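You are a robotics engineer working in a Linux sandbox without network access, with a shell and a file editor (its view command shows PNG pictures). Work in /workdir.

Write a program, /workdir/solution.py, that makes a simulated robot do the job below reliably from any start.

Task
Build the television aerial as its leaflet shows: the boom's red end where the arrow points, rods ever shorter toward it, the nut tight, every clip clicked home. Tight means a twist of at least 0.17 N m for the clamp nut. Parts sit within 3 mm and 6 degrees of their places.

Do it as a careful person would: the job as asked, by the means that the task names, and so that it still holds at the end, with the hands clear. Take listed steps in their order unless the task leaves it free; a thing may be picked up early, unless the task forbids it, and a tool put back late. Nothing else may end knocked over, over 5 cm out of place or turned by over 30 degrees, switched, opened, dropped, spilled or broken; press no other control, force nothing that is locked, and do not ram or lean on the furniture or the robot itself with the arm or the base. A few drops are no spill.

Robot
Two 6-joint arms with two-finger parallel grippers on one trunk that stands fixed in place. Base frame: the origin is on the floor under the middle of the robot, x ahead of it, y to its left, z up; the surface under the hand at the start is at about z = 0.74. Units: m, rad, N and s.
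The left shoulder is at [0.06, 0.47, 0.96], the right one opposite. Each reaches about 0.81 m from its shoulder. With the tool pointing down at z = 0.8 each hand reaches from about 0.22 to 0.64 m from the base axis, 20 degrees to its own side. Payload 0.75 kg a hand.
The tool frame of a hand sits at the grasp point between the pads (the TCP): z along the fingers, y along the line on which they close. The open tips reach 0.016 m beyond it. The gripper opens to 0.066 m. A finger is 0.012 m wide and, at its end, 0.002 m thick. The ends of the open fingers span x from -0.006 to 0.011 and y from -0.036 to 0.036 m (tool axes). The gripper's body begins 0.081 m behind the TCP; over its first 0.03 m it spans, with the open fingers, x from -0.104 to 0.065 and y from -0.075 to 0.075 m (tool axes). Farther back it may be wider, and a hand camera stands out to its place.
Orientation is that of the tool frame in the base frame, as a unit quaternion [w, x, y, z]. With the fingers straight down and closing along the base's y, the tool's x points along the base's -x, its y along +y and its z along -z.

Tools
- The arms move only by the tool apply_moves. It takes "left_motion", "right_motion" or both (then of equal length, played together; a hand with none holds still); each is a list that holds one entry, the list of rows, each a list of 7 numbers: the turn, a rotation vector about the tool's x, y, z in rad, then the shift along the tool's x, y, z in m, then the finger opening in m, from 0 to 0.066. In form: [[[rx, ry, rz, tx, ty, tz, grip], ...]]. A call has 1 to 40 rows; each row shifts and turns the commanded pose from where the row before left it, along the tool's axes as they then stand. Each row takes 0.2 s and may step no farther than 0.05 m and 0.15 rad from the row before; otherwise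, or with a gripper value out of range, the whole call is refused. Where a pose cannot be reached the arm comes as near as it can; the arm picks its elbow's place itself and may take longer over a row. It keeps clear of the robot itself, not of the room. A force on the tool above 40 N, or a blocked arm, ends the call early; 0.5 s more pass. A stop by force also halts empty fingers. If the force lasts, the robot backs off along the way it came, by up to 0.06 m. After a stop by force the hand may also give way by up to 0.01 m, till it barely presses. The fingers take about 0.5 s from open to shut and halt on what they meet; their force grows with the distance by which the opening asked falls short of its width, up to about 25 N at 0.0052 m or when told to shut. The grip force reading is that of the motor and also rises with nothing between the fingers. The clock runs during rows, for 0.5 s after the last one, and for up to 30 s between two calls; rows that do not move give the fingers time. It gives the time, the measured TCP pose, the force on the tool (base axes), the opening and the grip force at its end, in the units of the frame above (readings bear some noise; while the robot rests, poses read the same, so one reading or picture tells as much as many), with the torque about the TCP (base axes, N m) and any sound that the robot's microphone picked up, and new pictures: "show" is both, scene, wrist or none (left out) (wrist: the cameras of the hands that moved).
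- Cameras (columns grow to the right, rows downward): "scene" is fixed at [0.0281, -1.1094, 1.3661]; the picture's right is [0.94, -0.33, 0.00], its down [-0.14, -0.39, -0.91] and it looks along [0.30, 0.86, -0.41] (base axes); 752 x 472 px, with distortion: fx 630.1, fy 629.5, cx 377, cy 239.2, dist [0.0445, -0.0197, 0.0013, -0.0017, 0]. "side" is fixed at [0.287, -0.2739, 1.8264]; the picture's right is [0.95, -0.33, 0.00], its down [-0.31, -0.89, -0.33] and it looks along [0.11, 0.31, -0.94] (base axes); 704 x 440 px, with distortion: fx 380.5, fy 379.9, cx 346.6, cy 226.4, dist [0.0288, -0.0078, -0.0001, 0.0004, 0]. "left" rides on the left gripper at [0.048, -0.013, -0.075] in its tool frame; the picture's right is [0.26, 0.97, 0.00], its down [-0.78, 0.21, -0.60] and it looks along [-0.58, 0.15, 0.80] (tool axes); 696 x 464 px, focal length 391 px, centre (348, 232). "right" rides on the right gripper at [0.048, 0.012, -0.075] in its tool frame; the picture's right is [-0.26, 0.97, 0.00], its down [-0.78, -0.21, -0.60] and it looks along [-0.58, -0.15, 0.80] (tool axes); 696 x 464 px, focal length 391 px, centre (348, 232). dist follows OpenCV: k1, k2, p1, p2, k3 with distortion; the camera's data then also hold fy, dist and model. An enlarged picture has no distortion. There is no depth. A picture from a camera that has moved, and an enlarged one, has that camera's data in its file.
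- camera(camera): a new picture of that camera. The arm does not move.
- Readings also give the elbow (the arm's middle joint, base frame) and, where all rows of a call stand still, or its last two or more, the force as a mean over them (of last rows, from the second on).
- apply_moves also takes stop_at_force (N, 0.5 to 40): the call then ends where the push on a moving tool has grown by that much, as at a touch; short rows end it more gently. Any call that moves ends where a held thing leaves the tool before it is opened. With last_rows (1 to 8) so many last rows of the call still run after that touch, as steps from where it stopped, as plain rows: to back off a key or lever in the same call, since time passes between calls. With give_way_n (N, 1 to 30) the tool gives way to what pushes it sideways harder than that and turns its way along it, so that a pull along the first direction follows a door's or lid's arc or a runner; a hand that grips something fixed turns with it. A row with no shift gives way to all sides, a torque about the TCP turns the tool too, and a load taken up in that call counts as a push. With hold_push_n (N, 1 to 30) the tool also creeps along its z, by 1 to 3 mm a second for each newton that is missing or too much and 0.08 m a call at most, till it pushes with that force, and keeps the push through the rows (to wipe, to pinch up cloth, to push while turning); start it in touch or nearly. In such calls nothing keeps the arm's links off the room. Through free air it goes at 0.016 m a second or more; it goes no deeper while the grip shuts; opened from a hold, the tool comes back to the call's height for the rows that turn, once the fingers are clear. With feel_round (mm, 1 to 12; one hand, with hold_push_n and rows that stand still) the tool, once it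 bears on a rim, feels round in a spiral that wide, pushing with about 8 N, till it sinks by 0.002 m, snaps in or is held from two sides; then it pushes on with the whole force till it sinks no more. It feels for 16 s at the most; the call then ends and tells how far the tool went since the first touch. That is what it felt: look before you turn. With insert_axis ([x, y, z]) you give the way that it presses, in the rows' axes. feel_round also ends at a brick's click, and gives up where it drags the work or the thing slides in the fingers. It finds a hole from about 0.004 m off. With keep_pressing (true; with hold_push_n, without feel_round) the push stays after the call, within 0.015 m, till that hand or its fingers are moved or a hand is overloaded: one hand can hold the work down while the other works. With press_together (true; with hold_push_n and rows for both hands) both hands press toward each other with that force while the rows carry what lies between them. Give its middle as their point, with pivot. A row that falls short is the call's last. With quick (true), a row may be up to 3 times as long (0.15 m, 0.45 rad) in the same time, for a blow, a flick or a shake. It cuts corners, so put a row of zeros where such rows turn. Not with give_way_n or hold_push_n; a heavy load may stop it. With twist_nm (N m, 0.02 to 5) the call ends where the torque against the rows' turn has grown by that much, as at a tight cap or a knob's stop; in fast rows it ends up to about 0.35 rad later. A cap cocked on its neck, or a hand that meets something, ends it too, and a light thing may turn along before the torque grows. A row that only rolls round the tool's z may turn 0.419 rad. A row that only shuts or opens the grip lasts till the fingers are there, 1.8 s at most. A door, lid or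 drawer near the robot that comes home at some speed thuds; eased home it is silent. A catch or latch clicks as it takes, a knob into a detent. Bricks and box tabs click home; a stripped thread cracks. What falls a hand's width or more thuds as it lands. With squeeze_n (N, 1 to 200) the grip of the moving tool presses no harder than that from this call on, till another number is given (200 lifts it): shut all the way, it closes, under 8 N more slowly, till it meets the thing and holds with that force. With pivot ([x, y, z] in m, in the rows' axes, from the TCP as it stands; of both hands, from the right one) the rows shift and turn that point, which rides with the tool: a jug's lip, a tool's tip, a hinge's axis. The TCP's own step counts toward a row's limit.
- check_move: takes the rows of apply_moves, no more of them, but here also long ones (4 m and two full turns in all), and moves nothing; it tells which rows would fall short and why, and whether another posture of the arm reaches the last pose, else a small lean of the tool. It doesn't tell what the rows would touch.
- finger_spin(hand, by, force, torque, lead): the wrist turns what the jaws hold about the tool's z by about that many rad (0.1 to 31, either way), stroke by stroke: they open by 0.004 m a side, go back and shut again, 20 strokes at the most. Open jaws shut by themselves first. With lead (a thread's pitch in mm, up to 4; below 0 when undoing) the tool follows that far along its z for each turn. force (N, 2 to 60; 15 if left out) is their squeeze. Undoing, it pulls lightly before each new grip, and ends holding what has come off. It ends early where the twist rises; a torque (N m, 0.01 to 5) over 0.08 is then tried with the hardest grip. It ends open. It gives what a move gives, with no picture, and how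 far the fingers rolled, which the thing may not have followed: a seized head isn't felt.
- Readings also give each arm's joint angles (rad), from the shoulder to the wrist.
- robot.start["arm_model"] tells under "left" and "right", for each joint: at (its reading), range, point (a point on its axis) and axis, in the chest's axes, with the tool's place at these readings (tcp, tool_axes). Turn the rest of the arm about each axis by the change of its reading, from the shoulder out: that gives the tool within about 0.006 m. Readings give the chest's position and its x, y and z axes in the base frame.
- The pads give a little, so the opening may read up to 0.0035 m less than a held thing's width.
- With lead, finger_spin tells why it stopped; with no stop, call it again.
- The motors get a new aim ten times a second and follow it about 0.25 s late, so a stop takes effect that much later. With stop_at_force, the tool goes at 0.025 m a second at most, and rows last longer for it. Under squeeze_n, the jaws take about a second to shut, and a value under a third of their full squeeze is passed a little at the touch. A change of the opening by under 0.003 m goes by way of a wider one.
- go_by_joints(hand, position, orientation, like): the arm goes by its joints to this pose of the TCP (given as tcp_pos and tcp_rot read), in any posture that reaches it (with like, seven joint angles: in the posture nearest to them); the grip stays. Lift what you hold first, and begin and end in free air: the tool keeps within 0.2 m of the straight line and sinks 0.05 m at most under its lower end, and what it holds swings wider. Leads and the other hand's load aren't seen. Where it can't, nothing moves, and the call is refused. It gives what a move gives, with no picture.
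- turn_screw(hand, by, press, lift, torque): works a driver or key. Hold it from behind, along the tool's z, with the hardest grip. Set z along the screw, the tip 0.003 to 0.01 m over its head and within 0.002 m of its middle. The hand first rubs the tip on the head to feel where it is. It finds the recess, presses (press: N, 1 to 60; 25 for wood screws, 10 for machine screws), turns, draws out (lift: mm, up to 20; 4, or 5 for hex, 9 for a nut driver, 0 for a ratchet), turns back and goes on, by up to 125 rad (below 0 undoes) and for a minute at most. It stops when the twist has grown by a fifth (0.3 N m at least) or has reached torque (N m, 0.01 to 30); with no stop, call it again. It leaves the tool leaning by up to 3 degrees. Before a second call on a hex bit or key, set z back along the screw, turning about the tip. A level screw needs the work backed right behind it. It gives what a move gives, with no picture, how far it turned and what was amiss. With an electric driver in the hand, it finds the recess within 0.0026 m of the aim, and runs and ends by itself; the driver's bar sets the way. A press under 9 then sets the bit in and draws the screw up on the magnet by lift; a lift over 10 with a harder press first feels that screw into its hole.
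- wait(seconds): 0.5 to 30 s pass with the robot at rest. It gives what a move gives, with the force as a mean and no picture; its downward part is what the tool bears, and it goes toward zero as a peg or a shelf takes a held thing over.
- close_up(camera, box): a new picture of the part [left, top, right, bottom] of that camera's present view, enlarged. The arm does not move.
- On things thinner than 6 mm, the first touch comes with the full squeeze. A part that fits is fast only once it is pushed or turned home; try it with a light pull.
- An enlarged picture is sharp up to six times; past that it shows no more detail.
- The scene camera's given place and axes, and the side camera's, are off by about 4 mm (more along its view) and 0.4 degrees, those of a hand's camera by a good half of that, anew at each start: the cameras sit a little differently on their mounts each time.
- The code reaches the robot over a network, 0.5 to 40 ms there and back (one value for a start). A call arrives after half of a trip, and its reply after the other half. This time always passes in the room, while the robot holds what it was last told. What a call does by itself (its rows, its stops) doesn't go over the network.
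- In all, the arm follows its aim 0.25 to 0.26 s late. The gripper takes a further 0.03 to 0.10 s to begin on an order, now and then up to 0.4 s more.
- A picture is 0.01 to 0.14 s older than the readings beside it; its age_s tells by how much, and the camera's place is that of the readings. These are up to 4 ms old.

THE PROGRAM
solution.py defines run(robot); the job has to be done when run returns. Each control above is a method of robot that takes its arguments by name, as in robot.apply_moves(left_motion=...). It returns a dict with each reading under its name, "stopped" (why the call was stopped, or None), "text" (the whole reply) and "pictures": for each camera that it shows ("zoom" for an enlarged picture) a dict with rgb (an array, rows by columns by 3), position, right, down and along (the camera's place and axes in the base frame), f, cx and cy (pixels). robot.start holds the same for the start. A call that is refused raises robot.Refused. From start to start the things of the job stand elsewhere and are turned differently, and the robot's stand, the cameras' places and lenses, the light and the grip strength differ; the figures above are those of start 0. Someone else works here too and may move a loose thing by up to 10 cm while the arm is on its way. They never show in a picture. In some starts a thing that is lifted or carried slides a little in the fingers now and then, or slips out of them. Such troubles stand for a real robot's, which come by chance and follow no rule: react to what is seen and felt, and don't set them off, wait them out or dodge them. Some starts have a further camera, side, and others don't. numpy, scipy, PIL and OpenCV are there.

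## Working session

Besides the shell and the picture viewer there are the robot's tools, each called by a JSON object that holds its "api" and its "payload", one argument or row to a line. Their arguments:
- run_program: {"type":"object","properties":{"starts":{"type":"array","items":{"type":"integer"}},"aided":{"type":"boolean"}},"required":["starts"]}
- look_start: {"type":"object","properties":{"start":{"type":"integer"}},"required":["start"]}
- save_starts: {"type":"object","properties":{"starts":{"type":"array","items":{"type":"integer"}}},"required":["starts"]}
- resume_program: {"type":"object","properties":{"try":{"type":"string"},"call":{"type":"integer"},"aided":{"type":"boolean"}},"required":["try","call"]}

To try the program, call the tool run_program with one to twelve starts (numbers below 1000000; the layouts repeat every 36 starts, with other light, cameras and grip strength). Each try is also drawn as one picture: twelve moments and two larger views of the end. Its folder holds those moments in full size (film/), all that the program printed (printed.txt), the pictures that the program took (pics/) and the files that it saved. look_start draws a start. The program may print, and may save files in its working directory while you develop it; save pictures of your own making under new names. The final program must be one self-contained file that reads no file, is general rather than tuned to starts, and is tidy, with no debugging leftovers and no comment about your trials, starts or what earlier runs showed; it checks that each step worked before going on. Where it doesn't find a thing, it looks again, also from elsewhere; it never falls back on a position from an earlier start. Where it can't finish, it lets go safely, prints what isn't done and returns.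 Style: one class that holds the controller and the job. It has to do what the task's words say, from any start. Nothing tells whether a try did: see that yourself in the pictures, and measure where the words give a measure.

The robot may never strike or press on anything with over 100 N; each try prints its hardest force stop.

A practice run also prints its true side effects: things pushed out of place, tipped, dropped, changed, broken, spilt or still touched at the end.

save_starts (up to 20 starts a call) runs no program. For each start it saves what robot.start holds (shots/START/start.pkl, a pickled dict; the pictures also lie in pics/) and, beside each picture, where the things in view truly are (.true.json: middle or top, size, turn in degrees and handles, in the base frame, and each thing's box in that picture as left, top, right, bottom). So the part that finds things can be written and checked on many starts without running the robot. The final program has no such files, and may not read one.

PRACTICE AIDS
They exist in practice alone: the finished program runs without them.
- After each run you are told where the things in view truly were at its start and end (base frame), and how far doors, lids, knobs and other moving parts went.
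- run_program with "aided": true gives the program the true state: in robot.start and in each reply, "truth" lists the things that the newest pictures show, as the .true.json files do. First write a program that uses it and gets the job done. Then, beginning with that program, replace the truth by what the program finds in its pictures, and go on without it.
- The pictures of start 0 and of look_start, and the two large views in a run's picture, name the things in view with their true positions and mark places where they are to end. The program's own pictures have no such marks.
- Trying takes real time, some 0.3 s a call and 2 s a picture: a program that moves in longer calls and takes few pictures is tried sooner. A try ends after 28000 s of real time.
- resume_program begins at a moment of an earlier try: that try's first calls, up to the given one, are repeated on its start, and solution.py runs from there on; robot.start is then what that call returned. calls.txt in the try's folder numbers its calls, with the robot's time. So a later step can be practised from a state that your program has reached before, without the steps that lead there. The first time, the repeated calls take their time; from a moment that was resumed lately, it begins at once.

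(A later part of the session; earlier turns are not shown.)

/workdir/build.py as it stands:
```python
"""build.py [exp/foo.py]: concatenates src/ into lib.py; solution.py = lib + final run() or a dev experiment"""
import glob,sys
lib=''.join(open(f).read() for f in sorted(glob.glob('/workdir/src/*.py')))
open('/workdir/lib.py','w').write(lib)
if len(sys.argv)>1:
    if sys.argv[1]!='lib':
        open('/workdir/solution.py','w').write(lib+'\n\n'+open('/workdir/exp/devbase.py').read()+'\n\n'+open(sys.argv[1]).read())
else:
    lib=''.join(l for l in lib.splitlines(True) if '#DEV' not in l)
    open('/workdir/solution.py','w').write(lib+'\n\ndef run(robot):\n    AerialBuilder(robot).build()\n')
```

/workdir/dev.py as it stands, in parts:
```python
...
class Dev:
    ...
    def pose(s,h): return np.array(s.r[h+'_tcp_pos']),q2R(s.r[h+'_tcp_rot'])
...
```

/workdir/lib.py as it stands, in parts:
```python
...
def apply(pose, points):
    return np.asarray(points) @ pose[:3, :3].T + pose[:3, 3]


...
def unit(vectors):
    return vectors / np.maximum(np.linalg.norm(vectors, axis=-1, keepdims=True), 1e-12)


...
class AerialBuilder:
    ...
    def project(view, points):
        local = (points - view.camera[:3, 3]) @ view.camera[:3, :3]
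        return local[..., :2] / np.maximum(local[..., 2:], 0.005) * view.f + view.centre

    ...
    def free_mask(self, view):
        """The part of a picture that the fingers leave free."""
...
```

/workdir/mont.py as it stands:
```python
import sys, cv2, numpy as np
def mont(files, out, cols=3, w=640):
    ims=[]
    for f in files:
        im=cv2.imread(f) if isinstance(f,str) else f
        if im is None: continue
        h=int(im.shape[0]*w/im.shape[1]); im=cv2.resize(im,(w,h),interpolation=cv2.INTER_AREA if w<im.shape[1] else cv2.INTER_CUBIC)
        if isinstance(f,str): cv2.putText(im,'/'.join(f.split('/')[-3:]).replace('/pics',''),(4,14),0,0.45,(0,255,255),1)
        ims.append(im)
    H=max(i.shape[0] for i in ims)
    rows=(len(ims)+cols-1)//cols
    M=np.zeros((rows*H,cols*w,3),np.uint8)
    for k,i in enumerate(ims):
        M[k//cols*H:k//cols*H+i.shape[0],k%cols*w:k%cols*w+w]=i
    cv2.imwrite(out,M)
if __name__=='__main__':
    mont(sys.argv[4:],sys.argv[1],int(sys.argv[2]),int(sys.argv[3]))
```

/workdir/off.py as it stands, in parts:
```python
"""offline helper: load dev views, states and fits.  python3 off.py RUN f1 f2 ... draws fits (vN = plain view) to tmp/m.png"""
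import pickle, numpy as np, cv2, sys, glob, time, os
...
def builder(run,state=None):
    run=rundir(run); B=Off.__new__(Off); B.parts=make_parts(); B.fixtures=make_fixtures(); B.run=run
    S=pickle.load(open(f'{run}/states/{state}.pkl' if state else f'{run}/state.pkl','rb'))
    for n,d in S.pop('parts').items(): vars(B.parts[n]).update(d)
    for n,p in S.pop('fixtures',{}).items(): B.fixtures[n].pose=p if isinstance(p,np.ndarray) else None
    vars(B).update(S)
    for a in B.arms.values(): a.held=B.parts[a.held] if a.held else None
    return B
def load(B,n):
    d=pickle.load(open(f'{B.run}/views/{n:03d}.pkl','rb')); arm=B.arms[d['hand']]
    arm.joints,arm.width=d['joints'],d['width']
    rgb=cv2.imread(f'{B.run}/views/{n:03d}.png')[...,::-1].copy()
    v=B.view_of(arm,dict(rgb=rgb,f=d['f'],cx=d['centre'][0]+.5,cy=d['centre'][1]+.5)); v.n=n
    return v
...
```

{"api": "run_program", "payload": {
  "starts": [20,21,22,23,24,25,26,27]
}}

```text
start 20: the program ran to its end; ended at 2478 s after 1629 calls; force stops 0; side effects: none; picture: runs/050_start20/film.png
truly, at the start (base frame, m): aerial foot middle [0.562, -0.06, 0.784], turned 13.0 degrees; aerial boom middle [0.362, -0.064, 0.747], turned 90.0 degrees; washer middle [0.335, -0.428, 0.757], turned -90.0 degrees; balun board middle [0.568, -0.209, 0.748], turned -132.0 degrees; clamp nut middle [0.585, -0.265, 0.748], turned 162.0 degrees; gain knob middle [0.327, -0.357, 0.756], turned -26.0 degrees; brown director middle [0.596, 0.114, 0.75], turned 89.0 degrees; red director middle [0.586, 0.061, 0.75], turned 84.0 degrees; orange director middle [0.664, 0.304, 0.75], turned 111.0 degrees; yellow director middle [0.357, 0.343, 0.75], turned -90.0 degrees; green director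 middle [0.479, 0.252, 0.758], turned 2.0 degrees; blue director middle [0.559, 0.254, 0.758], turned 2.0 degrees; purple director middle [0.397, 0.242, 0.758], turned -1.0 degrees; grey director middle [0.302, 0.155, 0.756], turned -167.0 degrees; folded dipole middle [0.399, -0.391, 0.758], turned 175.0 degrees; dipole cover middle [0.425, -0.547, 0.75], turned -25.0 degrees
truly, at the end (base frame, m): aerial foot middle [0.423, -0.096, 0.784], turned 71.0 degrees; aerial boom middle [0.424, -0.093, 0.807], turned 71.0 degrees; balun board middle [0.568, -0.209, 0.748], turned -132.0 degrees; clamp nut middle [0.423, -0.096, 0.824], turned -157.0 degrees; gain knob middle [0.461, -0.109, 0.773], turned 140.0 degrees; brown director middle [0.596, 0.114, 0.75], turned 89.0 degrees; red director middle [0.408, -0.14, 0.817], turned -109.0 degrees; orange director middle [0.664, 0.304, 0.75], turned 111.0 degrees; yellow director middle [0.357, 0.343, 0.75], turned -90.0 degrees; green director middle [0.479, 0.252, 0.758], turned 2.0 degrees; blue director middle [0.559, 0.254, 0.758], turned 2.0 degrees; purple director middle [0.397, 0.242, 0.758], turned -1.0 degrees; grey director middle [0.302, 0.155, 0.756], turned -166.0 degrees; folded dipole middle [0.399, -0.391, 0.758], turned 175.0 degrees; dipole cover middle [0.425, -0.547, 0.75], turned -25.0 degrees; reflector bracket middle [0.631, -0.285, 0.775], turned -82.0 degrees
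ABORT
troubles 0

start 21: the program ran to its end; ended at 1197 s after 643 calls; force stops 0; side effects: none; picture: runs/050_start21/film.png
truly, at the start (base frame, m): aerial foot middle [0.575, -0.104, 0.784], turned -149.0 degrees; aerial boom middle [0.311, 0.008, 0.763], turned -91.0 degrees; washer middle [0.335, -0.328, 0.757], turned -90.0 degrees; balun board middle [0.544, -0.228, 0.753], turned 176.0 degrees; clamp nut middle [0.393, -0.13, 0.748], turned -115.0 degrees; gain knob middle [0.309, -0.397, 0.756], turned -128.0 degrees; brown director middle [0.535, 0.22, 0.75], turned 85.0 degrees; red director middle [0.372, 0.322, 0.758], turned 168.0 degrees; orange director middle [0.687, 0.163, 0.75], turned -1.0 degrees; yellow director middle [0.317, 0.361, 0.758], turned -4.0 degrees; green director middle [0.674, 0.324, 0.75], turned -177.0 degrees; blue director middle [0.413, 0.15, 0.75], turned 6.0 degrees; purple director middle [0.474, 0.088, 0.75], turned 12.0 degrees; grey director middle [0.6, 0.07, 0.75], turned -180.0 degrees; folded dipole middle [0.424, -0.279, 0.758], turned 93.0 degrees; dipole cover middle [0.415, -0.435, 0.755], turned 112.0 degrees
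truly, at the end (base frame, m): aerial foot middle [0.411, -0.07, 0.784], turned 91.0 degrees; aerial boom middle [0.411, -0.068, 0.807], turned 91.0 degrees; balun board middle [0.413, -0.209, 0.827], turned -89.0 degrees; clamp nut middle [0.411, -0.07, 0.824], turned -126.0 degrees; gain knob middle [0.451, -0.07, 0.773], turned 1.0 degrees; brown director middle [0.412, -0.163, 0.817], turned -89.0 degrees; red director middle [0.412, -0.118, 0.817], turned 91.0 degrees; orange director middle [0.41, -0.029, 0.817], turned -89.0 degrees; yellow director middle [0.409, 0.004, 0.817], turned -89.0 degrees; green director middle [0.409, 0.037, 0.817], turned 91.0 degrees; blue director middle [0.408, 0.07, 0.817], turned 91.0 degrees; purple director middle [0.408, 0.103, 0.817], turned -89.0 degrees; grey director middle [0.407, 0.136, 0.817], turned -89.0 degrees; folded dipole middle [0.413, -0.209, 0.816], turned 91.0 degrees; dipole cover middle [0.413, -0.209, 0.83], turned 91.0 degrees; reflector bracket middle [0.414, -0.266, 0.842], turned 91.0 degrees
The aerial is built.
troubles 0

start 22: the program ran to its end; ended at 1079 s after 595 calls; force stops 0; side effects: none; picture: runs/050_start22/film.png
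truly, at the start (base frame, m): aerial foot middle [0.509, -0.197, 0.784], turned 172.0 degrees; aerial boom middle [0.267, -0.097, 0.763], turned -90.0 degrees; balun board middle [0.3, -0.378, 0.756], turned -29.0 degrees; clamp nut middle [0.361, -0.105, 0.748], turned -130.0 degrees; gain knob middle [0.411, -0.547, 0.748], turned -65.0 degrees; brown director middle [0.522, 0.279, 0.758], turned -26.0 degrees; red director middle [0.334, 0.266, 0.758], turned 9.0 degrees; orange director middle [0.661, 0.259, 0.75], turned 148.0 degrees; yellow director middle [0.277, 0.243, 0.758], turned 0.0 degrees; green director middle [0.386, 0.102, 0.75], turned 90.0 degrees; blue director middle [0.622, 0.004, 0.75], turned 174.0 degrees; purple director middle [0.502, 0.038, 0.75], turned -118.0 degrees; grey director middle [0.397, 0.244, 0.758], turned 0.0 degrees; folded dipole middle [0.45, -0.428, 0.758], turned 0.0 degrees; dipole cover middle [0.334, -0.485, 0.758], turned -87.0 degrees; reflector bracket middle [0.354, -0.03, 0.775], turned -168.0 degrees
truly, at the end (base frame, m): aerial foot middle [0.386, -0.052, 0.784], turned 85.0 degrees; aerial boom middle [0.386, -0.049, 0.807], turned 85.0 degrees; balun board middle [0.375, -0.189, 0.827], turned 86.0 degrees; clamp nut middle [0.386, -0.052, 0.824], turned 65.0 degrees; gain knob middle [0.426, -0.055, 0.773], turned 162.0 degrees; brown director middle [0.378, -0.144, 0.817], turned 85.0 degrees; red director middle [0.382, -0.099, 0.817], turned 85.0 degrees; orange director middle [0.389, -0.01, 0.817], turned -95.0 degrees; yellow director middle [0.392, 0.023, 0.817], turned -95.0 degrees; green director middle [0.395, 0.056, 0.817], turned 85.0 degrees; blue director middle [0.398, 0.089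, 0.817], turned -95.0 degrees; purple director middle [0.4, 0.121, 0.817], turned -95.0 degrees; grey director middle [0.403, 0.154, 0.817], turned 85.0 degrees; folded dipole middle [0.374, -0.189, 0.816], turned 86.0 degrees; dipole cover middle [0.374, -0.189, 0.83], turned 85.0 degrees; reflector bracket middle [0.37, -0.246, 0.842], turned 85.0 degrees
The aerial is built.
troubles 0

start 23: the program ran to its end; ended at 1276 s after 725 calls; force stops 0; side effects: none; picture: runs/050_start23/film.png
truly, at the start (base frame, m): aerial foot middle [0.582, -0.072, 0.784], turned 102.0 degrees; aerial boom middle [0.33, -0.093, 0.763], turned -90.0 degrees; washer middle [0.335, -0.428, 0.757], turned -90.0 degrees; balun board middle [0.622, -0.206, 0.748], turned 57.0 degrees; clamp nut middle [0.403, -0.118, 0.748], turned -125.0 degrees; gain knob middle [0.563, -0.281, 0.748], turned -51.0 degrees; brown director middle [0.581, 0.23, 0.758], turned 180.0 degrees; red director middle [0.468, 0.328, 0.758], turned -85.0 degrees; orange director middle [0.68, 0.269, 0.75], turned 25.0 degrees; yellow director middle [0.399, 0.085, 0.75], turned 167.0 degrees; green director middle [0.462, 0.089, 0.75], turned 7.0 degrees; blue director middle [0.603, 0.087, 0.75], turned -123.0 degrees; purple director middle [0.36, 0.248, 0.758], turned 0.0 degrees; grey director middle [0.28, 0.167, 0.746], turned 22.0 degrees; folded dipole middle [0.49, -0.219, 0.75], turned -87.0 degrees; dipole cover middle [0.304, -0.539, 0.755], turned -60.0 degrees
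truly, at the end (base frame, m): aerial foot middle [0.421, -0.091, 0.784], turned 91.0 degrees; aerial boom middle [0.421, -0.088, 0.807], turned 91.0 degrees; balun board middle [0.423, -0.229, 0.827], turned 91.0 degrees; clamp nut middle [0.421, -0.091, 0.824], turned 138.0 degrees; gain knob middle [0.461, -0.09, 0.773], turned -70.0 degrees; brown director middle [0.423, -0.183, 0.817], turned -89.0 degrees; red director middle [0.422, -0.138, 0.817], turned -89.0 degrees; orange director middle [0.421, -0.049, 0.817], turned 90.0 degrees; yellow director middle [0.42, -0.016, 0.817], turned -89.0 degrees; green director middle [0.42, 0.017, 0.817], turned 91.0 degrees; blue director middle [0.419, 0.05, 0.817], turned -90.0 degrees; purple director middle [0.419, 0.083, 0.817], turned -89.0 degrees; grey director middle [0.418, 0.116, 0.817], turned 91.0 degrees; folded dipole middle [0.423, -0.229, 0.816], turned 91.0 degrees; dipole cover middle [0.423, -0.229, 0.83], turned -89.0 degrees; reflector bracket middle [0.424, -0.286, 0.842], turned 91.0 degrees
Trouble: the high reflector is not where it was
The aerial is built.
troubles 1

start 24: the program ran to its end; ended at 1267 s after 929 calls; force stops 0; side effects: none; picture: runs/050_start24/film.png
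truly, at the start (base frame, m): aerial foot middle [0.589, -0.033, 0.784], turned 62.0 degrees; aerial boom middle [0.33, 0.007, 0.763], turned -90.0 degrees; washer middle [0.335, -0.328, 0.757], turned -90.0 degrees; balun board middle [0.422, -0.104, 0.748], turned -69.0 degrees; clamp nut middle [0.295, -0.226, 0.748], turned -105.0 degrees; gain knob middle [0.368, -0.22, 0.751], turned 172.0 degrees; brown director middle [0.523, 0.393, 0.758], turned -170.0 degrees; red director middle [0.438, 0.332, 0.758], turned 22.0 degrees; orange director middle [0.694, 0.31, 0.75], turned 64.0 degrees; yellow director middle [0.334, 0.344, 0.758], turned 1.0 degrees; green director middle [0.429, 0.206, 0.75], turned -81.0 degrees; blue director middle [0.605, 0.316, 0.758], turned 177.0 degrees; purple director middle [0.374, 0.344, 0.758], turned 1.0 degrees; grey director middle [0.567, 0.156, 0.75], turned -62.0 degrees; folded dipole middle [0.5, -0.328, 0.758], turned 0.0 degrees; dipole cover middle [0.351, -0.436, 0.755], turned 172.0 degrees
truly, at the end (base frame, m): aerial foot middle [0.428, -0.091, 0.784], turned 90.0 degrees; aerial boom middle [0.33, 0.007, 0.763], turned -90.0 degrees; washer middle [0.335, -0.328, 0.757], turned -90.0 degrees; balun board middle [0.357, -0.29, 0.756], turned 60.0 degrees; clamp nut middle [0.295, -0.226, 0.748], turned -105.0 degrees; gain knob middle [0.451, -0.385, 0.756], turned 66.0 degrees; brown director middle [0.523, 0.393, 0.758], turned -170.0 degrees; red director middle [0.438, 0.332, 0.758], turned 22.0 degrees; orange director middle [0.694, 0.31, 0.75], turned 64.0 degrees; yellow director middle [0.334, 0.344, 0.758], turned 1.0 degrees; green director middle [0.429, 0.206, 0.75], turned -81.0 degrees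; blue director middle [0.605, 0.316, 0.758], turned 177.0 degrees; purple director middle [0.374, 0.344, 0.758], turned 1.0 degrees; grey director middle [0.567, 0.156, 0.75], turned -62.0 degrees; folded dipole middle [0.5, -0.328, 0.758], turned 0.0 degrees; dipole cover middle [0.351, -0.436, 0.755], turned 172.0 degrees
Trouble: the knob is not in the fingers as it should be
Trouble: the knob does not go home
Trouble: the knob does not go home
Trouble: the knob does not go home
Trouble: the knob does not go home
Trouble: the knob does not go home
Trouble: the knob does not go home
Trouble: the knob does not go home
Trouble: the knob does not go home
Trouble: the knob does not go home
Trouble: the knob does not go home
Trouble: the knob does not go home
Not done: fitting the knob, fitting the boom, fitting the washer, fitting the nut, tightening the nut, fitting the red director, fitting the brown director, fitting the orange director, fitting the yellow director, fitting the green director, fitting the blue director, fitting the purple director, fitting the grey director, fitting the dipole, fitting the balun, fitting the cover, fitting the bracket, fitting the low reflector, fitting the high reflector
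troubles 12

start 25: the program ran to its end; ended at 1096 s after 580 calls; force stops 0; side effects: none; picture: runs/050_start25/film.png
truly, at the start (base frame, m): aerial foot middle [0.57, -0.13, 0.784], turned -129.0 degrees; aerial boom middle [0.326, -0.1, 0.763], turned -88.0 degrees; washer middle [0.335, -0.428, 0.757], turned -90.0 degrees; balun board middle [0.306, -0.366, 0.756], turned 128.0 degrees; clamp nut middle [0.638, -0.267, 0.748], turned 116.0 degrees; gain knob middle [0.34, -0.545, 0.748], turned 153.0 degrees; brown director middle [0.455, 0.216, 0.758], turned -95.0 degrees; red director middle [0.412, 0.33, 0.758], turned 150.0 degrees; orange director middle [0.6, 0.248, 0.758], turned 0.0 degrees; yellow director middle [0.398, 0.087, 0.75], turned 165.0 degrees; green director middle [0.346, 0.208, 0.758], turned -178.0 degrees; blue director middle [0.493, 0.076, 0.75], turned 164.0 degrees; purple director middle [0.634, 0.315, 0.75], turned -5.0 degrees; grey director middle [0.645, 0.088, 0.75], turned 96.0 degrees; folded dipole middle [0.456, -0.295, 0.75], turned -89.0 degrees; dipole cover middle [0.407, -0.474, 0.758], turned -169.0 degrees
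truly, at the end (base frame, m): aerial foot middle [0.427, -0.117, 0.784], turned 92.0 degrees; aerial boom middle [0.427, -0.113, 0.807], turned 92.0 degrees; balun board middle [0.432, -0.253, 0.827], turned 91.0 degrees; clamp nut middle [0.427, -0.117, 0.824], turned -178.0 degrees; gain knob middle [0.467, -0.115, 0.773], turned 36.0 degrees; brown director middle [0.429, -0.208, 0.817], turned -88.0 degrees; red director middle [0.428, -0.163, 0.817], turned 92.0 degrees; orange director middle [0.426, -0.074, 0.817], turned -88.0 degrees; yellow director middle [0.425, -0.041, 0.817], turned -88.0 degrees; green director middle [0.424, -0.008, 0.817], turned 91.0 degrees; blue director middle [0.423, 0.025, 0.817], turned -88.0 degrees; purple director middle [0.422, 0.058, 0.817], turned 91.0 degrees; grey director middle [0.421, 0.091, 0.817], turned -88.0 degrees; folded dipole middle [0.431, -0.254, 0.816], turned 91.0 degrees; dipole cover middle [0.431, -0.254, 0.83], turned 91.0 degrees; reflector bracket middle [0.432, -0.311, 0.842], turned 91.0 degrees
The aerial is built.
troubles 0

start 26: the program ran to its end; ended at 1197 s after 649 calls; force stops 0; side effects: none; picture: runs/050_start26/film.png
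truly, at the start (base frame, m): aerial foot middle [0.53, 0.002, 0.784], turned 1.0 degrees; aerial boom middle [0.33, -0.096, 0.763], turned -77.0 degrees; balun board middle [0.391, -0.548, 0.748], turned -52.0 degrees; clamp nut middle [0.429, -0.2, 0.748], turned 45.0 degrees; gain knob middle [0.453, -0.358, 0.756], turned -155.0 degrees; brown director middle [0.52, 0.248, 0.758], turned 0.0 degrees; red director middle [0.4, 0.248, 0.758], turned 0.0 degrees; orange director middle [0.645, 0.29, 0.75], turned 1.0 degrees; yellow director middle [0.347, 0.269, 0.758], turned 178.0 degrees; green director middle [0.552, 0.108, 0.75], turned 92.0 degrees; blue director middle [0.595, 0.142, 0.75], turned 88.0 degrees; purple director middle [0.445, 0.247, 0.758], turned -3.0 degrees; grey director middle [0.703, 0.253, 0.75], turned -17.0 degrees; folded dipole middle [0.5, -0.471, 0.758], turned -7.0 degrees; dipole cover middle [0.401, -0.424, 0.758], turned 149.0 degrees; reflector bracket middle [0.445, -0.121, 0.775], turned -155.0 degrees
truly, at the end (base frame, m): aerial foot middle [0.461, -0.127, 0.784], turned 91.0 degrees; aerial boom middle [0.461, -0.125, 0.807], turned 91.0 degrees; balun board middle [0.463, -0.265, 0.827], turned -89.0 degrees; clamp nut middle [0.461, -0.127, 0.824], turned -121.0 degrees; gain knob middle [0.501, -0.127, 0.773], turned -44.0 degrees; brown director middle [0.462, -0.22, 0.817], turned 91.0 degrees; red director middle [0.462, -0.175, 0.817], turned 91.0 degrees; orange director middle [0.46, -0.086, 0.817], turned -89.0 degrees; yellow director middle [0.46, -0.053, 0.817], turned -89.0 degrees; green director middle [0.459, -0.02, 0.817], turned 91.0 degrees; blue director middle [0.459, 0.013, 0.817],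 turned 91.0 degrees; purple director middle [0.458, 0.046, 0.817], turned 91.0 degrees; grey director middle [0.458, 0.079, 0.817], turned -89.0 degrees; folded dipole middle [0.463, -0.266, 0.816], turned 91.0 degrees; dipole cover middle [0.463, -0.266, 0.83], turned 91.0 degrees; reflector bracket middle [0.464, -0.323, 0.842], turned 91.0 degrees
Trouble: the foot is not where it was
The aerial is built.
troubles 1

start 27: the program ran to its end; ended at 2765 s after 1767 calls; force stops 0; side effects: none; picture: runs/050_start27/film.png
truly, at the start (base frame, m): aerial foot middle [0.55, -0.016, 0.784], turned -120.0 degrees; aerial boom middle [0.33, 0.007, 0.763], turned -90.0 degrees; washer middle [0.335, -0.328, 0.757], turned -90.0 degrees; balun board middle [0.395, -0.046, 0.748], turned -142.0 degrees; clamp nut middle [0.369, -0.289, 0.756], turned 76.0 degrees; gain knob middle [0.28, -0.252, 0.751], turned 81.0 degrees; brown director middle [0.45, 0.204, 0.75], turned 110.0 degrees; red director middle [0.424, 0.352, 0.758], turned 6.0 degrees; orange director middle [0.577, 0.382, 0.758], turned -139.0 degrees; yellow director middle [0.345, 0.335, 0.758], turned -3.0 degrees; green director middle [0.503, 0.361, 0.758], turned 6.0 degrees; blue director middle [0.7, 0.28, 0.75], turned 85.0 degrees; purple director middle [0.456, 0.372, 0.758], turned -173.0 degrees; grey director middle [0.559, 0.181, 0.75], turned 9.0 degrees; folded dipole middle [0.5, -0.328, 0.758], turned 0.0 degrees; dipole cover middle [0.315, -0.446, 0.75], turned 178.0 degrees
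truly, at the end (base frame, m): aerial foot middle [0.431, -0.091, 0.784], turned 88.0 degrees; aerial boom middle [0.33, 0.007, 0.763], turned -90.0 degrees; washer middle [0.335, -0.328, 0.757], turned -90.0 degrees; balun board middle [0.381, -0.339, 0.756], turned -180.0 degrees; clamp nut middle [0.369, -0.289, 0.756], turned 76.0 degrees; gain knob middle [0.54, -0.112, 0.751], turned -71.0 degrees; brown director middle [0.45, 0.204, 0.75], turned 110.0 degrees; red director middle [0.424, 0.352, 0.758], turned 6.0 degrees; orange director middle [0.577, 0.382, 0.758], turned -139.0 degrees; yellow director middle [0.345, 0.335, 0.758], turned -3.0 degrees; green director middle [0.503, 0.361, 0.758], turned 6.0 degrees; blue director middle [0.7, 0.28, 0.75], turned 85.0 degrees; purple director middle [0.456, 0.372, 0.758], turned -173.0 degrees; grey director middle [0.559, 0.181, 0.75], turned 9.0 degrees; folded dipole middle [0.5, -0.328, 0.758], turned 0.0 degrees; dipole cover middle [0.315, -0.446, 0.75], turned 178.0 degrees
ABORT
troubles 0
```

```bash
cd /workdir; for s in 20 24 27; do echo == $s; grep "shift\|seat \|TROUBLE\|DONE\|MISSING\|find knob\|ROBOT" runs/050_start$s/log.txt | cut -c1-130 | head -34; done
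```

```text
== 20
[41.0 c15]  f9 find knob v [13, 15] 0.71 of 34 [0.]
[41.0 c15] MISSING []
[41.0 c15] shift boom right 27.9 [ 303.4 -166.5  759.3] -94
[103.4 c30] shift foot right 3.08 [410.  -70.  738.7] 85
[130.4 c42] seat knob right 1.45 [   0.2   -0.1 -100. ]
[153.4 c55]    ROBOT ['heard: snap']
[157.6 c59] DONE knob
[157.6 c59] seat boom right 0.82 [  -0.2   -0.1 -100. ]
[192.5 c84] DONE boom
[192.5 c84] seat washer right 1.75 [   0.6   -0.1 -100. ]
[218.5 c106] DONE washer
[218.5 c106] seat nut right 0.504 [  2.   12.8 -99.2]
[250.9 c123] DONE nut
[462.5 c193]    ROBOT ['stopped in row 3 (right hand): the torque grew by the amount asked; the commanded pose is now the measured
[486.7 c216] shift red director left 5.05 [313.7 -41.9 746.7] -4.02
[518.2 c231] seat red director right 0.394 [   0.5   -0.6 -100. ]
[549.9 c258]    ROBOT ['heard: pop']
[560.3 c270]    ROBOT ['heard: snap']
[564.4 c274] DONE red director
[636.4 c319] seat red director right 2.24 [  -1.    -0.3 -100. ]
[650.2 c325]    ROBOT ['heard: pop']
[674.8 c351]    ROBOT ['heard: snap']
[679.0 c355] DONE red director
[748.5 c401] seat red director right 3.75 [   0.2   -0.1 -100. ]
[757.8 c407]    ROBOT ['heard: pop']
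[764.6 c414]    ROBOT ['heard: snap']
[768.5 c418] DONE red director
[780.6 c423]    ROBOT ['heard: pop']
[781.9 c424]    ROBOT ['heard: snap']
[802.8 c437]    ROBOT ['heard: pop']
[804.1 c438]    ROBOT ['heard: snap']
[837.8 c462] seat red director right 5.29 [  -0.8    0.2 -100. ]
[845.5 c467]    ROBOT ['heard: pop']
[858.8 c477]    ROBOT ['heard: snap']
== 24
[41.7 c15]  f9 find knob v [11, 19] 0.81 of 33 [0.]
[41.7 c15] MISSING []
[41.7 c15] shift bracket right 0.467 [ 404.6 -340.7  744.2] 90.1
[98.3 c28] shift balun right 1.6 [ 354.5 -290.8  744.2] -120
[123.6 c40] shift foot right 5.18 [425.  -90.  736.2] 90
[147.2 c50] seat knob right 14.7 [-29.1  81.6 -49.9]
[171.9 c61] TROUBLE the knob is not in the fingers as it should be
[188.4 c69] seat knob right 16.1 [-28.8  81.2 -50.8]
[273.7 c142] TROUBLE the knob does not go home
[289.7 c150] shift knob right 12 [ 454.7 -390.3  746.7] -89.9
[321.3 c163] seat knob right 1.12 [  -0.3   -0.7 -100. ]
[398.4 c226] TROUBLE the knob does not go home
[414.9 c234] seat knob right 1.05 [   1.2    0.2 -100. ]
[491.5 c301] TROUBLE the knob does not go home
[506.3 c309] seat knob right 1.06 [   1.     0.1 -100. ]
[586.0 c380] TROUBLE the knob does not go home
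[601.0 c388] seat knob right 1.05 [   1.1    0.1 -100. ]
[675.4 c450] TROUBLE the knob does not go home
[690.6 c458] seat knob right 1.12 [   0.    0. -100.]
[764.6 c521] TROUBLE the knob does not go home
[776.8 c529] seat knob right 1.07 [   1.3    0.3 -100. ]
[858.4 c591] TROUBLE the knob does not go home
[877.5 c600] seat knob right 1.24 [   1.3    0.2 -100. ]
[960.4 c674] TROUBLE the knob does not go home
[978.5 c683] seat knob right 1.07 [   1.2    0.2 -100. ]
[1059.3 c753] TROUBLE the knob does not go home
[1076.4 c761] seat knob right 1.07 [   1.2    0.2 -100. ]
[1153.2 c825] TROUBLE the knob does not go home
[1165.9 c833] seat knob right 1.11 [   0.9    0.2 -100. ]
[1249.7 c920] TROUBLE the knob does not go home
== 27
[41.6 c15]  f9 find knob v [11, 17] 0.84 of 31 [0.]
[41.6 c15] MISSING []
[41.6 c15] shift high reflector right 1.5 [ 380.2 -388.   744.6] 90.5
[94.5 c29] shift bracket right 1.94 [ 554.9 -361.4  744.6] -89.5
[115.4 c41] shift balun right 1.54 [ 379.7 -338.   744.6] 0.524
[136.8 c53] shift foot right 6.06 [ 435.  -120.   736.6] 90
[170.4 c66] shift foot right 0.108 [425.  -90.  735.1] 90
[188.7 c77] shift knob right 41.6 [ 502.7 -111.9  747.7] 174
[214.4 c90] shift knob right 41.8 [ 502.7 -111.9  747.7] 174
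[235.2 c104] shift knob right 41.7 [ 502.7 -111.9  747.7] 175
[253.0 c116] shift knob right 41.7 [ 502.7 -111.9  747.7] 175
[270.8 c128] shift knob right 41.7 [ 502.7 -111.9  747.7] 174
[291.4 c142] shift knob right 41.7 [ 502.7 -111.9  747.7] 175
[311.9 c156] shift knob right 41.7 [ 502.7 -111.9  747.7] 176
[330.9 c169] shift knob right 41.7 [ 502.7 -111.9  747.7] 176
[348.7 c181] shift knob right 41.7 [ 502.7 -111.9  747.7] 177
[366.7 c193] shift knob right 41.6 [ 502.7 -111.9  747.7] 177
[387.4 c207] shift knob right 41.6 [ 502.7 -111.9  747.7] 178
[405.5 c219] shift knob right 41.6 [ 502.7 -111.9  747.7] 179
[424.7 c232] shift knob right 41.6 [ 502.7 -111.9  747.7] 179
[442.3 c244] shift knob right 41.6 [ 502.7 -111.9  747.7] 180
[460.1 c256] shift knob right 41.6 [ 502.7 -111.9  747.7] -179
[479.8 c269] shift knob right 41.6 [ 502.7 -111.9  747.7] -179
[497.4 c281] shift knob right 41.6 [ 502.7 -111.9  747.7] -178
[515.3 c293] shift knob right 41.6 [ 502.7 -111.9  747.7] -177
[533.4 c305] shift knob right 41.6 [ 502.7 -111.9  747.7] -177
[551.0 c317] shift knob right 41.6 [ 502.7 -111.9  747.7] -176
[569.3 c329] shift knob right 41.6 [ 502.7 -111.9  747.7] -175
[586.9 c341] shift knob right 41.7 [ 502.7 -111.9  747.7] -174
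[604.4 c353] shift knob right 41.7 [ 502.7 -111.9  747.7] -174
[622.2 c365] shift knob right 41.7 [ 502.7 -111.9  747.7] -173
[640.5 c377] shift knob right 41.8 [ 527.9 -136.7  747.7] -173
[658.6 c389] shift knob right 41.9 [ 502.7 -111.9  747.7] -174
[676.8 c401] shift knob right 41.7 [ 527.9 -136.7  747.7] -173
```

```bash
cd /workdir && awk '/c231\]/{p=1} p' runs/050_start20/log.txt | grep -v "hold\|settle\|  off" | head -75 | cut -c1-130; grep -h "heard" runs/04[4-9]_start*/log.txt runs/050*/log.txt | sed 's/.*ROBOT//' | cut -c1-40 | sort | uniq -c
```

```text
[518.2 c231]  f106 track red director v [86] 0.57 of 145 [-0.4  0.8  0.7 -1.3 -2.2 -1.2]
[518.2 c231] SAVED  real 845 cpu 61 MB 491
[518.2 c231] seat red director right 0.394 [   0.5   -0.6 -100. ]
[525.9 c233]  f107 track red director v [87] 0.52 of 153 [-1.1  0.8 -0.9  0.6  0.9 -0.1]
[527.3 c234]  f108 track red director v [87, 88] 0.56 of 201 [ 0.8 -0.4 -0.1  0.  -0.7 -1.4]
[530.4 c236] gripped red director 10.8 12 33.4
[535.9 c239]  f111 track foot v [90] 0.59 of 859 [-0.3  0.4 -1.3  4.5  4.3  1.6]
[535.9 c239] sight red director [ 2.1 -0.1 34.3 -1.3 -1.9 -1.9]
[537.2 c241]  f113 track foot v [90, 91] 0.58 of 844 [-0.6  0.4 -0.5  0.9  0.1 -0.6]
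[537.2 c241] sight red director [ 1.6 -1.1 18.5 -4.3 -0.9 -2. ]
[538.1 c243]  f115 track foot v [91, 92] 0.59 of 824 [ 0.   0.4 -0.2  1.3 -1.8 -0.2]
[538.1 c243] sight red director [ 0.2  0.2 14.4 -0.3 -2.4  6.4]
[540.1 c245]  f117 track foot v [92, 93] 0.57 of 783 [ 0.   0.2 -0.2 -0.2 -0.9  0.4]
[540.1 c245] sight red director [-0.4  0.3  0.8  2.3  3.   2.7]
[541.4 c247]  f119 track foot v [94] 0.56 of 774 [ 0.   0.   0.3 -0.4  0.9  0.3]
[541.4 c247] sight red director [-1.   0.3 -0.4  3.4  2.3  2. ]
[542.7 c249]  f121 track foot v [95] 0.57 of 781 [ 0.2 -0.1  0.4 -0.  -0.5 -1.5]
[542.7 c249] sight red director [-1.   0.2 -0.2  4.1  2.   2.3]
[543.9 c251]  f123 track foot v [96] 0.57 of 783 [ 0.2 -0.3 -0.2  0.1  0.1 -1. ]
[543.9 c251] sight red director [-1.   0.2 -0.3  3.3  3.3  2.6]
[545.4 c253]  f125 track foot v [97] 0.56 of 778 [-0.3  0.3  0.   0.9  1.6 -0.4]
[545.4 c253] sight red director [-0.9  0.4 -0.3  2.4  1.6  2.1]
[546.8 c255]  f127 track foot v [98] 0.56 of 783 [ 0.3  0.2  0.4  0.4 -2.   2. ]
[546.8 c255] sight red director [-0.9  0.4 -0.3  2.9  0.1  2. ]
[548.2 c257]  f129 track foot v [99] 0.57 of 782 [-0.1 -0.  -0.2 -0.4 -0.1 -0. ]
[548.2 c257] sight red director [-0.9  0.4 -0.3  1.5 -0.8  2.1]
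[549.9 c258]    ROBOT ['heard: pop']
[550.8 c260]  f131 track foot v [93, 100] 0.60 of 840 [-0.7 -0.5 -0.7 -0.8  1.9 -6.5]
[550.8 c260] sight red director [ 0.7 -0.8 18.9  5.7 -0.   2.8]
[553.5 c262]  f133 track foot v [100, 101] 0.58 of 795 [-0.  -0.   0.4  0.2  0.2 -1. ]
[553.5 c262] sight red director [ 2.1 -0.6  7.4 -3.8 -6.2  3.2]
[555.9 c265]  f135 track foot v [101, 102] 0.58 of 843 [ 0.1 -0.6 -0.5 -0.8  0.2  2.6]
[555.9 c265] sight red director [ 1.4 -1.3 19.6 -3.3 -2.8  1.1]
[556.8 c267]  f137 track foot v [102, 103] 0.59 of 829 [-0.2  0.4  0.6  0.4 -0.8 -1.6]
[556.8 c267] sight red director [ 0.4 -0.9 15.5 -3.2 -6.   1.3]
[559.0 c269]  f139 track foot v [103, 104] 0.57 of 791 [ 0.2  0.1  0.  -0.2 -1.8  0.1]
[559.0 c269] sight red director [-0.4  0.3  1.   0.5  1.3  1.6]
[560.3 c270]    ROBOT ['heard: snap']
[564.4 c274]  f140 track foot v [105] 0.61 of 935 [ 0.6 -1.   1.8 -0.3 -1.4 -1.7]
[564.4 c274]  f141 check red director v [105] 0.55 of 155 [-0.1  0.5 -1.1 -3.1 -0.6  0.8]
[564.4 c274] DONE red director
[564.4 c274] SAVED  real 915 cpu 63 MB 491
[564.4 c274] press red director 1 2
[570.3 c275]  f142 track red director v [106] 0.61 of 136 [-0.2 -0.1 -1.3 -0.7  6.8  1.9]
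[571.8 c276]  f143 track red director v [106, 107] 0.58 of 183 [ 0.  -0.  -0.5 -0.3  1.5 -0.3]
[576.5 c279] gripped red director 10.8 12 33.1
[588.2 c289]  f144 track foot v [108] 0.57 of 912 [-1.   0.5  0.4  4.3 13.1  0.3]
[588.2 c289] press red director 1 2
[594.1 c290]  f145 track red director v [109] 0.64 of 140 [-0.6  0.3 -1.5 -4.5 -9.1  4.3]
[595.7 c291]  f146 track red director v [109, 110] 0.62 of 181 [ 0.6  0.4 -0.4 -1.   2.2  2.4]
[599.0 c293] gripped red director 10.8 12 33.8
[610.7 c303]  f147 track foot v [111] 0.57 of 1069 [-0.7  1.   0.7  0.8 -6.2  3.6]
[610.7 c303] press knob 1 2
[617.2 c304]  f148 track knob v [112] 0.65 of 72 [ 0.5  0.1 -1.7 -4.2 -1.5 -3.9]
[618.6 c305]  f149 track knob v [112, 113] 0.67 of 101 [-0.1 -0.6 -1.3  0.7  1.  -3.7]
[623.2 c308] gripped knob 20.3 22 33
[636.4 c319]  f150 track foot v [114] 0.53 of 681 [ 0.1 -1.1 -1.1 -8.3  7.9 -6.6]
[636.4 c319] SAVED  real 1022 cpu 64 MB 491
[636.4 c319] seat red director right 2.24 [  -1.    -0.3 -100. ]
[642.5 c320]  f151 track red director v [115] 0.54 of 136 [  0.1  -1.   -2.4   3.4 -11.8   0.2]
[644.1 c321]  f152 track red director v [115, 116] 0.55 of 177 [-0.4  0.4 -1.1 -0.5  1.1  2.5]
[648.7 c324] gripped red director 10.8 12 33.1
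[650.2 c325]    ROBOT ['heard: pop']
[651.6 c327]  f155 track foot v [118] 0.59 of 855 [  0.9  -0.7  -1.4   1.8 -11.1   0.4]
[651.6 c327] sight red director [ 0.5 -0.1 34.5  5.8  0.4  4. ]
[652.9 c329]  f157 track foot v [118, 119] 0.57 of 841 [ 0.2  0.4 -0.3  1.3 -0.4 -0.5]
[652.9 c329] sight red director [-0.  -0.1 18.  -9.2 -5.  -3.2]
[655.4 c331]  f159 track foot v [119, 120] 0.59 of 778 [-0.4  0.7 -0.2  0.8  0.5 -0.4]
[655.4 c331] sight red director [ 0.2 -1.5  8.  -2.7 -3.9 -1. ]
[657.8 c334]  f161 track foot v [120, 121] 0.59 of 827 [ 0.2 -0.1 -0.5  0.2 -0.1  0.2]
[657.8 c334] sight red director [ 0.6 -0.6 18.2 -4.8 -3.5 -0.4]
[660.3 c336]  f163 track foot v [121, 122] 0.58 of 789 [-0.3  0.1  0.6 -0.5 -0.7  1.8]
[660.3 c336] sight red director [ 0.9 -0.   6.8 -0.4  1.2  2. ]
[661.8 c338]  f165 track foot v [123] 0.58 of 790 [ 0.7  0.2  0.   1.6 -0.6 -1.9]
[661.8 c338] sight red director [ 1.5  0.5  5.6 -1.9 -1.2 -1.1]
     31  ['heard: pop']
    517  ['heard: snap']
      1  ['heard: thud', 'stopped in row 20 (rig
      1  ['heard: thud', 'stopped in row 9 (righ
```

```bash
cd /workdir && cat src/50_survey.py | sed -n 1,60p; sed -n 241,250p runs/050_start20/calls.txt; grep -n "c24[2-8] " runs/050_start20/readings.txt | cut -c1-170; grep -c pop runs/0{4[4-9],50}_start*/log.txt | grep -v ":0"
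```

```text
    # -------------------------------------------------- pictures, calibration

    def view_of(self, arm, picture):
        """A picture, with what is needed to project into it."""
        view = Record(arm=arm, joints=arm.joints, width=arm.width, f=picture["f"],
                      rgb=np.ascontiguousarray(picture["rgb"], np.uint8),
                      centre=np.array([picture["cx"], picture["cy"]]) - 0.5,
                      size=np.array(picture["rgb"].shape[1::-1]), cache={})
        self.locate(view)
        return view

    def locate(self, view):
        view.tool = self.tool_pose(view.arm, view.joints)
        view.camera = view.tool @ self.camera_mount(view.arm)
        view.blockers = self.fingers(view.tool, view.width)

    def photograph(self, arm):
        return self.view_of(arm, self.robot.camera(camera=arm.hand)["pictures"][arm.hand])

    @staticmethod
    def project(view, points):
        local = (points - view.camera[:3, 3]) @ view.camera[:3, :3]
        return local[..., :2] / np.maximum(local[..., 2:], 0.005) * view.f + view.centre

    @staticmethod
    def cast(view, pixels, height):
        """Where the rays through these pixels are at a height."""
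        pixels = (np.asarray(pixels, float) - view.centre) / view.f
        rays = np.concatenate([pixels, np.ones_like(pixels[..., :1])], -1) @ view.camera[:3, :3].T
        return view.camera[:3, 3] + rays * (height - view.camera[2, 3]) / np.minimum(rays[..., 2:], -0.05)

    def viewpoint(self, arm, target, distance, yaw, lean=0.0):
        """The tool pose that has the target in the open part of the picture."""
        axes = turn(Z * yaw) @ turn(-Y * lean) @ DOWN
        return frame(target - axes @ apply(arm.mount, [0, -0.12 * distance, distance]), axes)

    def survey(self, farther=0.0, turned=0.0):
        """Looks over the bench with both hands, from varied postures."""
        views = []
        for index in range(len(SURVEY)):
            paths = {}
            stations = SURVEY[index], SURVEY[index - len(SURVEY) // 2]
            for arm, (x, y, distance, yaw, lean) in zip(self.arms.values(), stations):
                target = np.array([x, arm.side * y, TABLE])
                goal = self.viewpoint(arm, target, distance + farther, -arm.side * (yaw + turned), lean)
                paths[arm.hand] = self.trace(arm, [goal])
            self.follow(paths, show="wrist")
            views += [self.view_of(arm, self.reply["pictures"][hand]) for hand, arm in self.arms.items()]
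        return views

    def features(self, view):
        """Features of a view, found in it as the bench would look from straight above."""
        scale, half = 0.0008, 400
        middle = self.cast(view, view.centre, TABLE)
        corners = np.float32([[-1, -1], [1, -1], [1, 1], [-1, 1]]) * 50
        on_bench = middle + np.c_[corners * [scale, -scale], np.zeros(4)]
        warp = cv2.getPerspectiveTransform(corners + half, np.float32(self.project(view, on_bench)))
        flat, free = (cv2.warpPerspective(image, warp, (2 * half, 2 * half), flags=cv2.WARP_INVERSE_MAP | 1)
                      for image in (cv2.cvtColor(view.rgb, cv2.COLOR_RGB2GRAY), self.free_mask(view)))
241 538.1 s apply_moves
242 538.1 s camera
243 540.1 s apply_moves
244 540.2 s camera
245 541.4 s apply_moves
246 541.5 s camera
247 542.7 s apply_moves
248 542.7 s camera
249 543.9 s apply_moves
250 543.9 s camera
234:c242 538.1 r [ 403.1 -119.9  847.6] F [2.8 3.3 5. ] T [-28.  21.  -1.] q [  45.7   34.    81.3   -0.5   63.9 -125.2] w 10.8 33
235:c244 540.1 r [ 403.3 -120.1  833.8] F [3.7 3.  7.3] T [-25.  30.  -3.] q [  45.7   35.4   81.6   -0.5   62.5 -125. ] w 10.8 34
236:c246 541.4 r [ 403.3 -120.6  833. ] F [ 5.5  3.5 14.7] T [-25.  42.   1.] q [  45.7   35.4   81.8   -0.5   62.3 -125. ] w 10.8 32
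237:c248 542.7 r [ 403.4 -120.7  833.4] F [ 8.   6.6 14.3] T [-29.  43.   2.] q [  45.7   35.3   81.8   -0.6   62.3 -124.9] w 10.8 33
runs/044_start7/log.txt:1
runs/045_start40/log.txt:1
runs/046_start43/log.txt:1
runs/050_start20/log.txt:28
```

```bash
cd /workdir && export OMP_NUM_THREADS=1; python3 build.py lib; cat > tmp/t4.py <<'E'
from off import *
import sys
ims=[]
for run,state,name,lo,hi in eval(sys.argv[1]):
    B=builder(run,state); p=B.parts[name]; c=apply(p.pose,p.shape.centre); print(run,c*1e3,p.pose[:3,2])
    for n in range(lo,hi):
        v=load(B,n); px=B.project(v,c); d=(c-v.camera[:3,3])@v.camera[:3,2]
        if d>0 and 20<px[0]<676 and 20<px[1]<444 and B.free_mask(v)[int(px[1]),int(px[0])]:
            r=int(p.shape.radius*1.5*v.f/d); im=cv2.getRectSubPix(v.rgb[...,::-1].copy(),(2*r,2*r),(float(px[0]),float(px[1]))); im=cv2.resize(im,(170,170),interpolation=cv2.INTER_CUBIC)
            cv2.putText(im,f'v{n} {unit(v.camera[:3,3]-c)@p.pose[:3,2]:.2f}',(4,16),0,.5,(0,255,255),1); ims.append(im)
mont(ims[:48],'tmp/m.png',8,170)
E
python3 tmp/t4.py "[('050_start24',15,'knob',0,28),('050_start27',15,'knob',0,28),('050_start24',163,'knob',88,96)]"; grep -n "knob" runs/050_start24/log.txt | sed -n 2,12p | cut -c1-130;  grep -A14 "shift knob" runs/050_start24/log.txt | head -24| cut -c1-130
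```

```text
050_start24 [ 366.37 -221.04  749.6 ] [-0.16 -0.99  0.  ]
050_start27 [ 280.61 -251.35  747.7 ] [-0.99  0.12  0.05]
050_start24 [ 454.44 -387.82  755.48] [ 0. -0.  1.]
59:[147.2 c50] seat knob right 14.7 [-29.1  81.6 -49.9]
60:[153.9 c51]  f35 track knob v [41] 0.82 of 71 [ 0.1  0.3  1.6  2.7 -0.5 20.2]
61:[155.5 c52]  f36 track knob v [41, 42] 0.82 of 96 [ 0.5  0.4  1.4  2.2 -0.3 -3.4]
63:[158.7 c54] gripped knob 20.7 22 33
65:[160.2 c55]  f37 hold knob v [43] 0.70 of 90 [ 0.2 -0.1  0.1  1.7  2.8 -2.8]
66:[167.8 c57]  f38 poor hold knob v [44] 0.42 of 87 [0.]
67:[167.8 c57]  f39 hold knob v [44] 0.42 of 87 [ 0.   0.   0.1  0.7 -4.2 -1. ]
69:[167.8 c57] sight knob [-0.7 -2.2 33.4 -6.  10.4 10.4]
70:[169.1 c59]  f41 poor hold knob v [45] 0.49 of 89 [0.]
71:[169.1 c59]  f42 hold knob v [45] 0.49 of 89 [-0.  -0.   0.  -0.   0.6 -0. ]
73:[169.1 c59] sight knob [-1.  -0.6 20.7 -1.5 -2.3 -0.7]
[289.7 c150] shift knob right 12 [ 454.7 -390.3  746.7] -89.9
[299.2 c151]  f126 track knob v [81] 0.82 of 76 [ 0.  -0.4  2.1 -2.3  0.3  0.7]
[300.8 c152]  f127 track knob v [81, 82] 0.85 of 105 [-0.5 -0.2  1.3 -1.3  0.1 -0.9]
[302.8 c153]    settle [-1.4 -0.6 -0.3 -6.5 -1.9  6.6] -0.6
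[304.4 c154]    settle [ 0.8  0.4 -0.   1.2  1.4 -5. ] -1
[305.5 c155] gripped knob 20.7 22 33.2
[305.5 c155]    off [-0.4 -0.6  0.3  0.9 -0.9  2.1]
[307.0 c156]  f128 hold knob v [83] 0.81 of 117 [-0.6  0.1 -0.3 -0.6  1.5 -0.4]
[315.1 c158]  f129 hold knob v [84] 0.73 of 117 [-0.   0.   0.1 -1.1  6.  -1.8]
[321.3 c163]  f130 track knob v [85] 0.76 of 76 [0.8 2.9 3.2 2.2 1.1 3.6]
[321.3 c163] SAVED  real 652 cpu 57 MB 495
[321.3 c163] seat knob right 1.12 [  -0.3   -0.7 -100. ]
[325.2 c164]  f131 track knob v [86] 0.76 of 73 [ 1.   0.9  2.4 -4.2 -1.  -7.3]
[326.6 c165]  f132 track knob v [86, 87] 0.80 of 101 [ 0.1  0.6  0.9 -1.2 -0.1 -3.2]
[328.7 c166]    settle [-0.1 -0.3  0.4 -2.7  2.   3.9] -2.4
```

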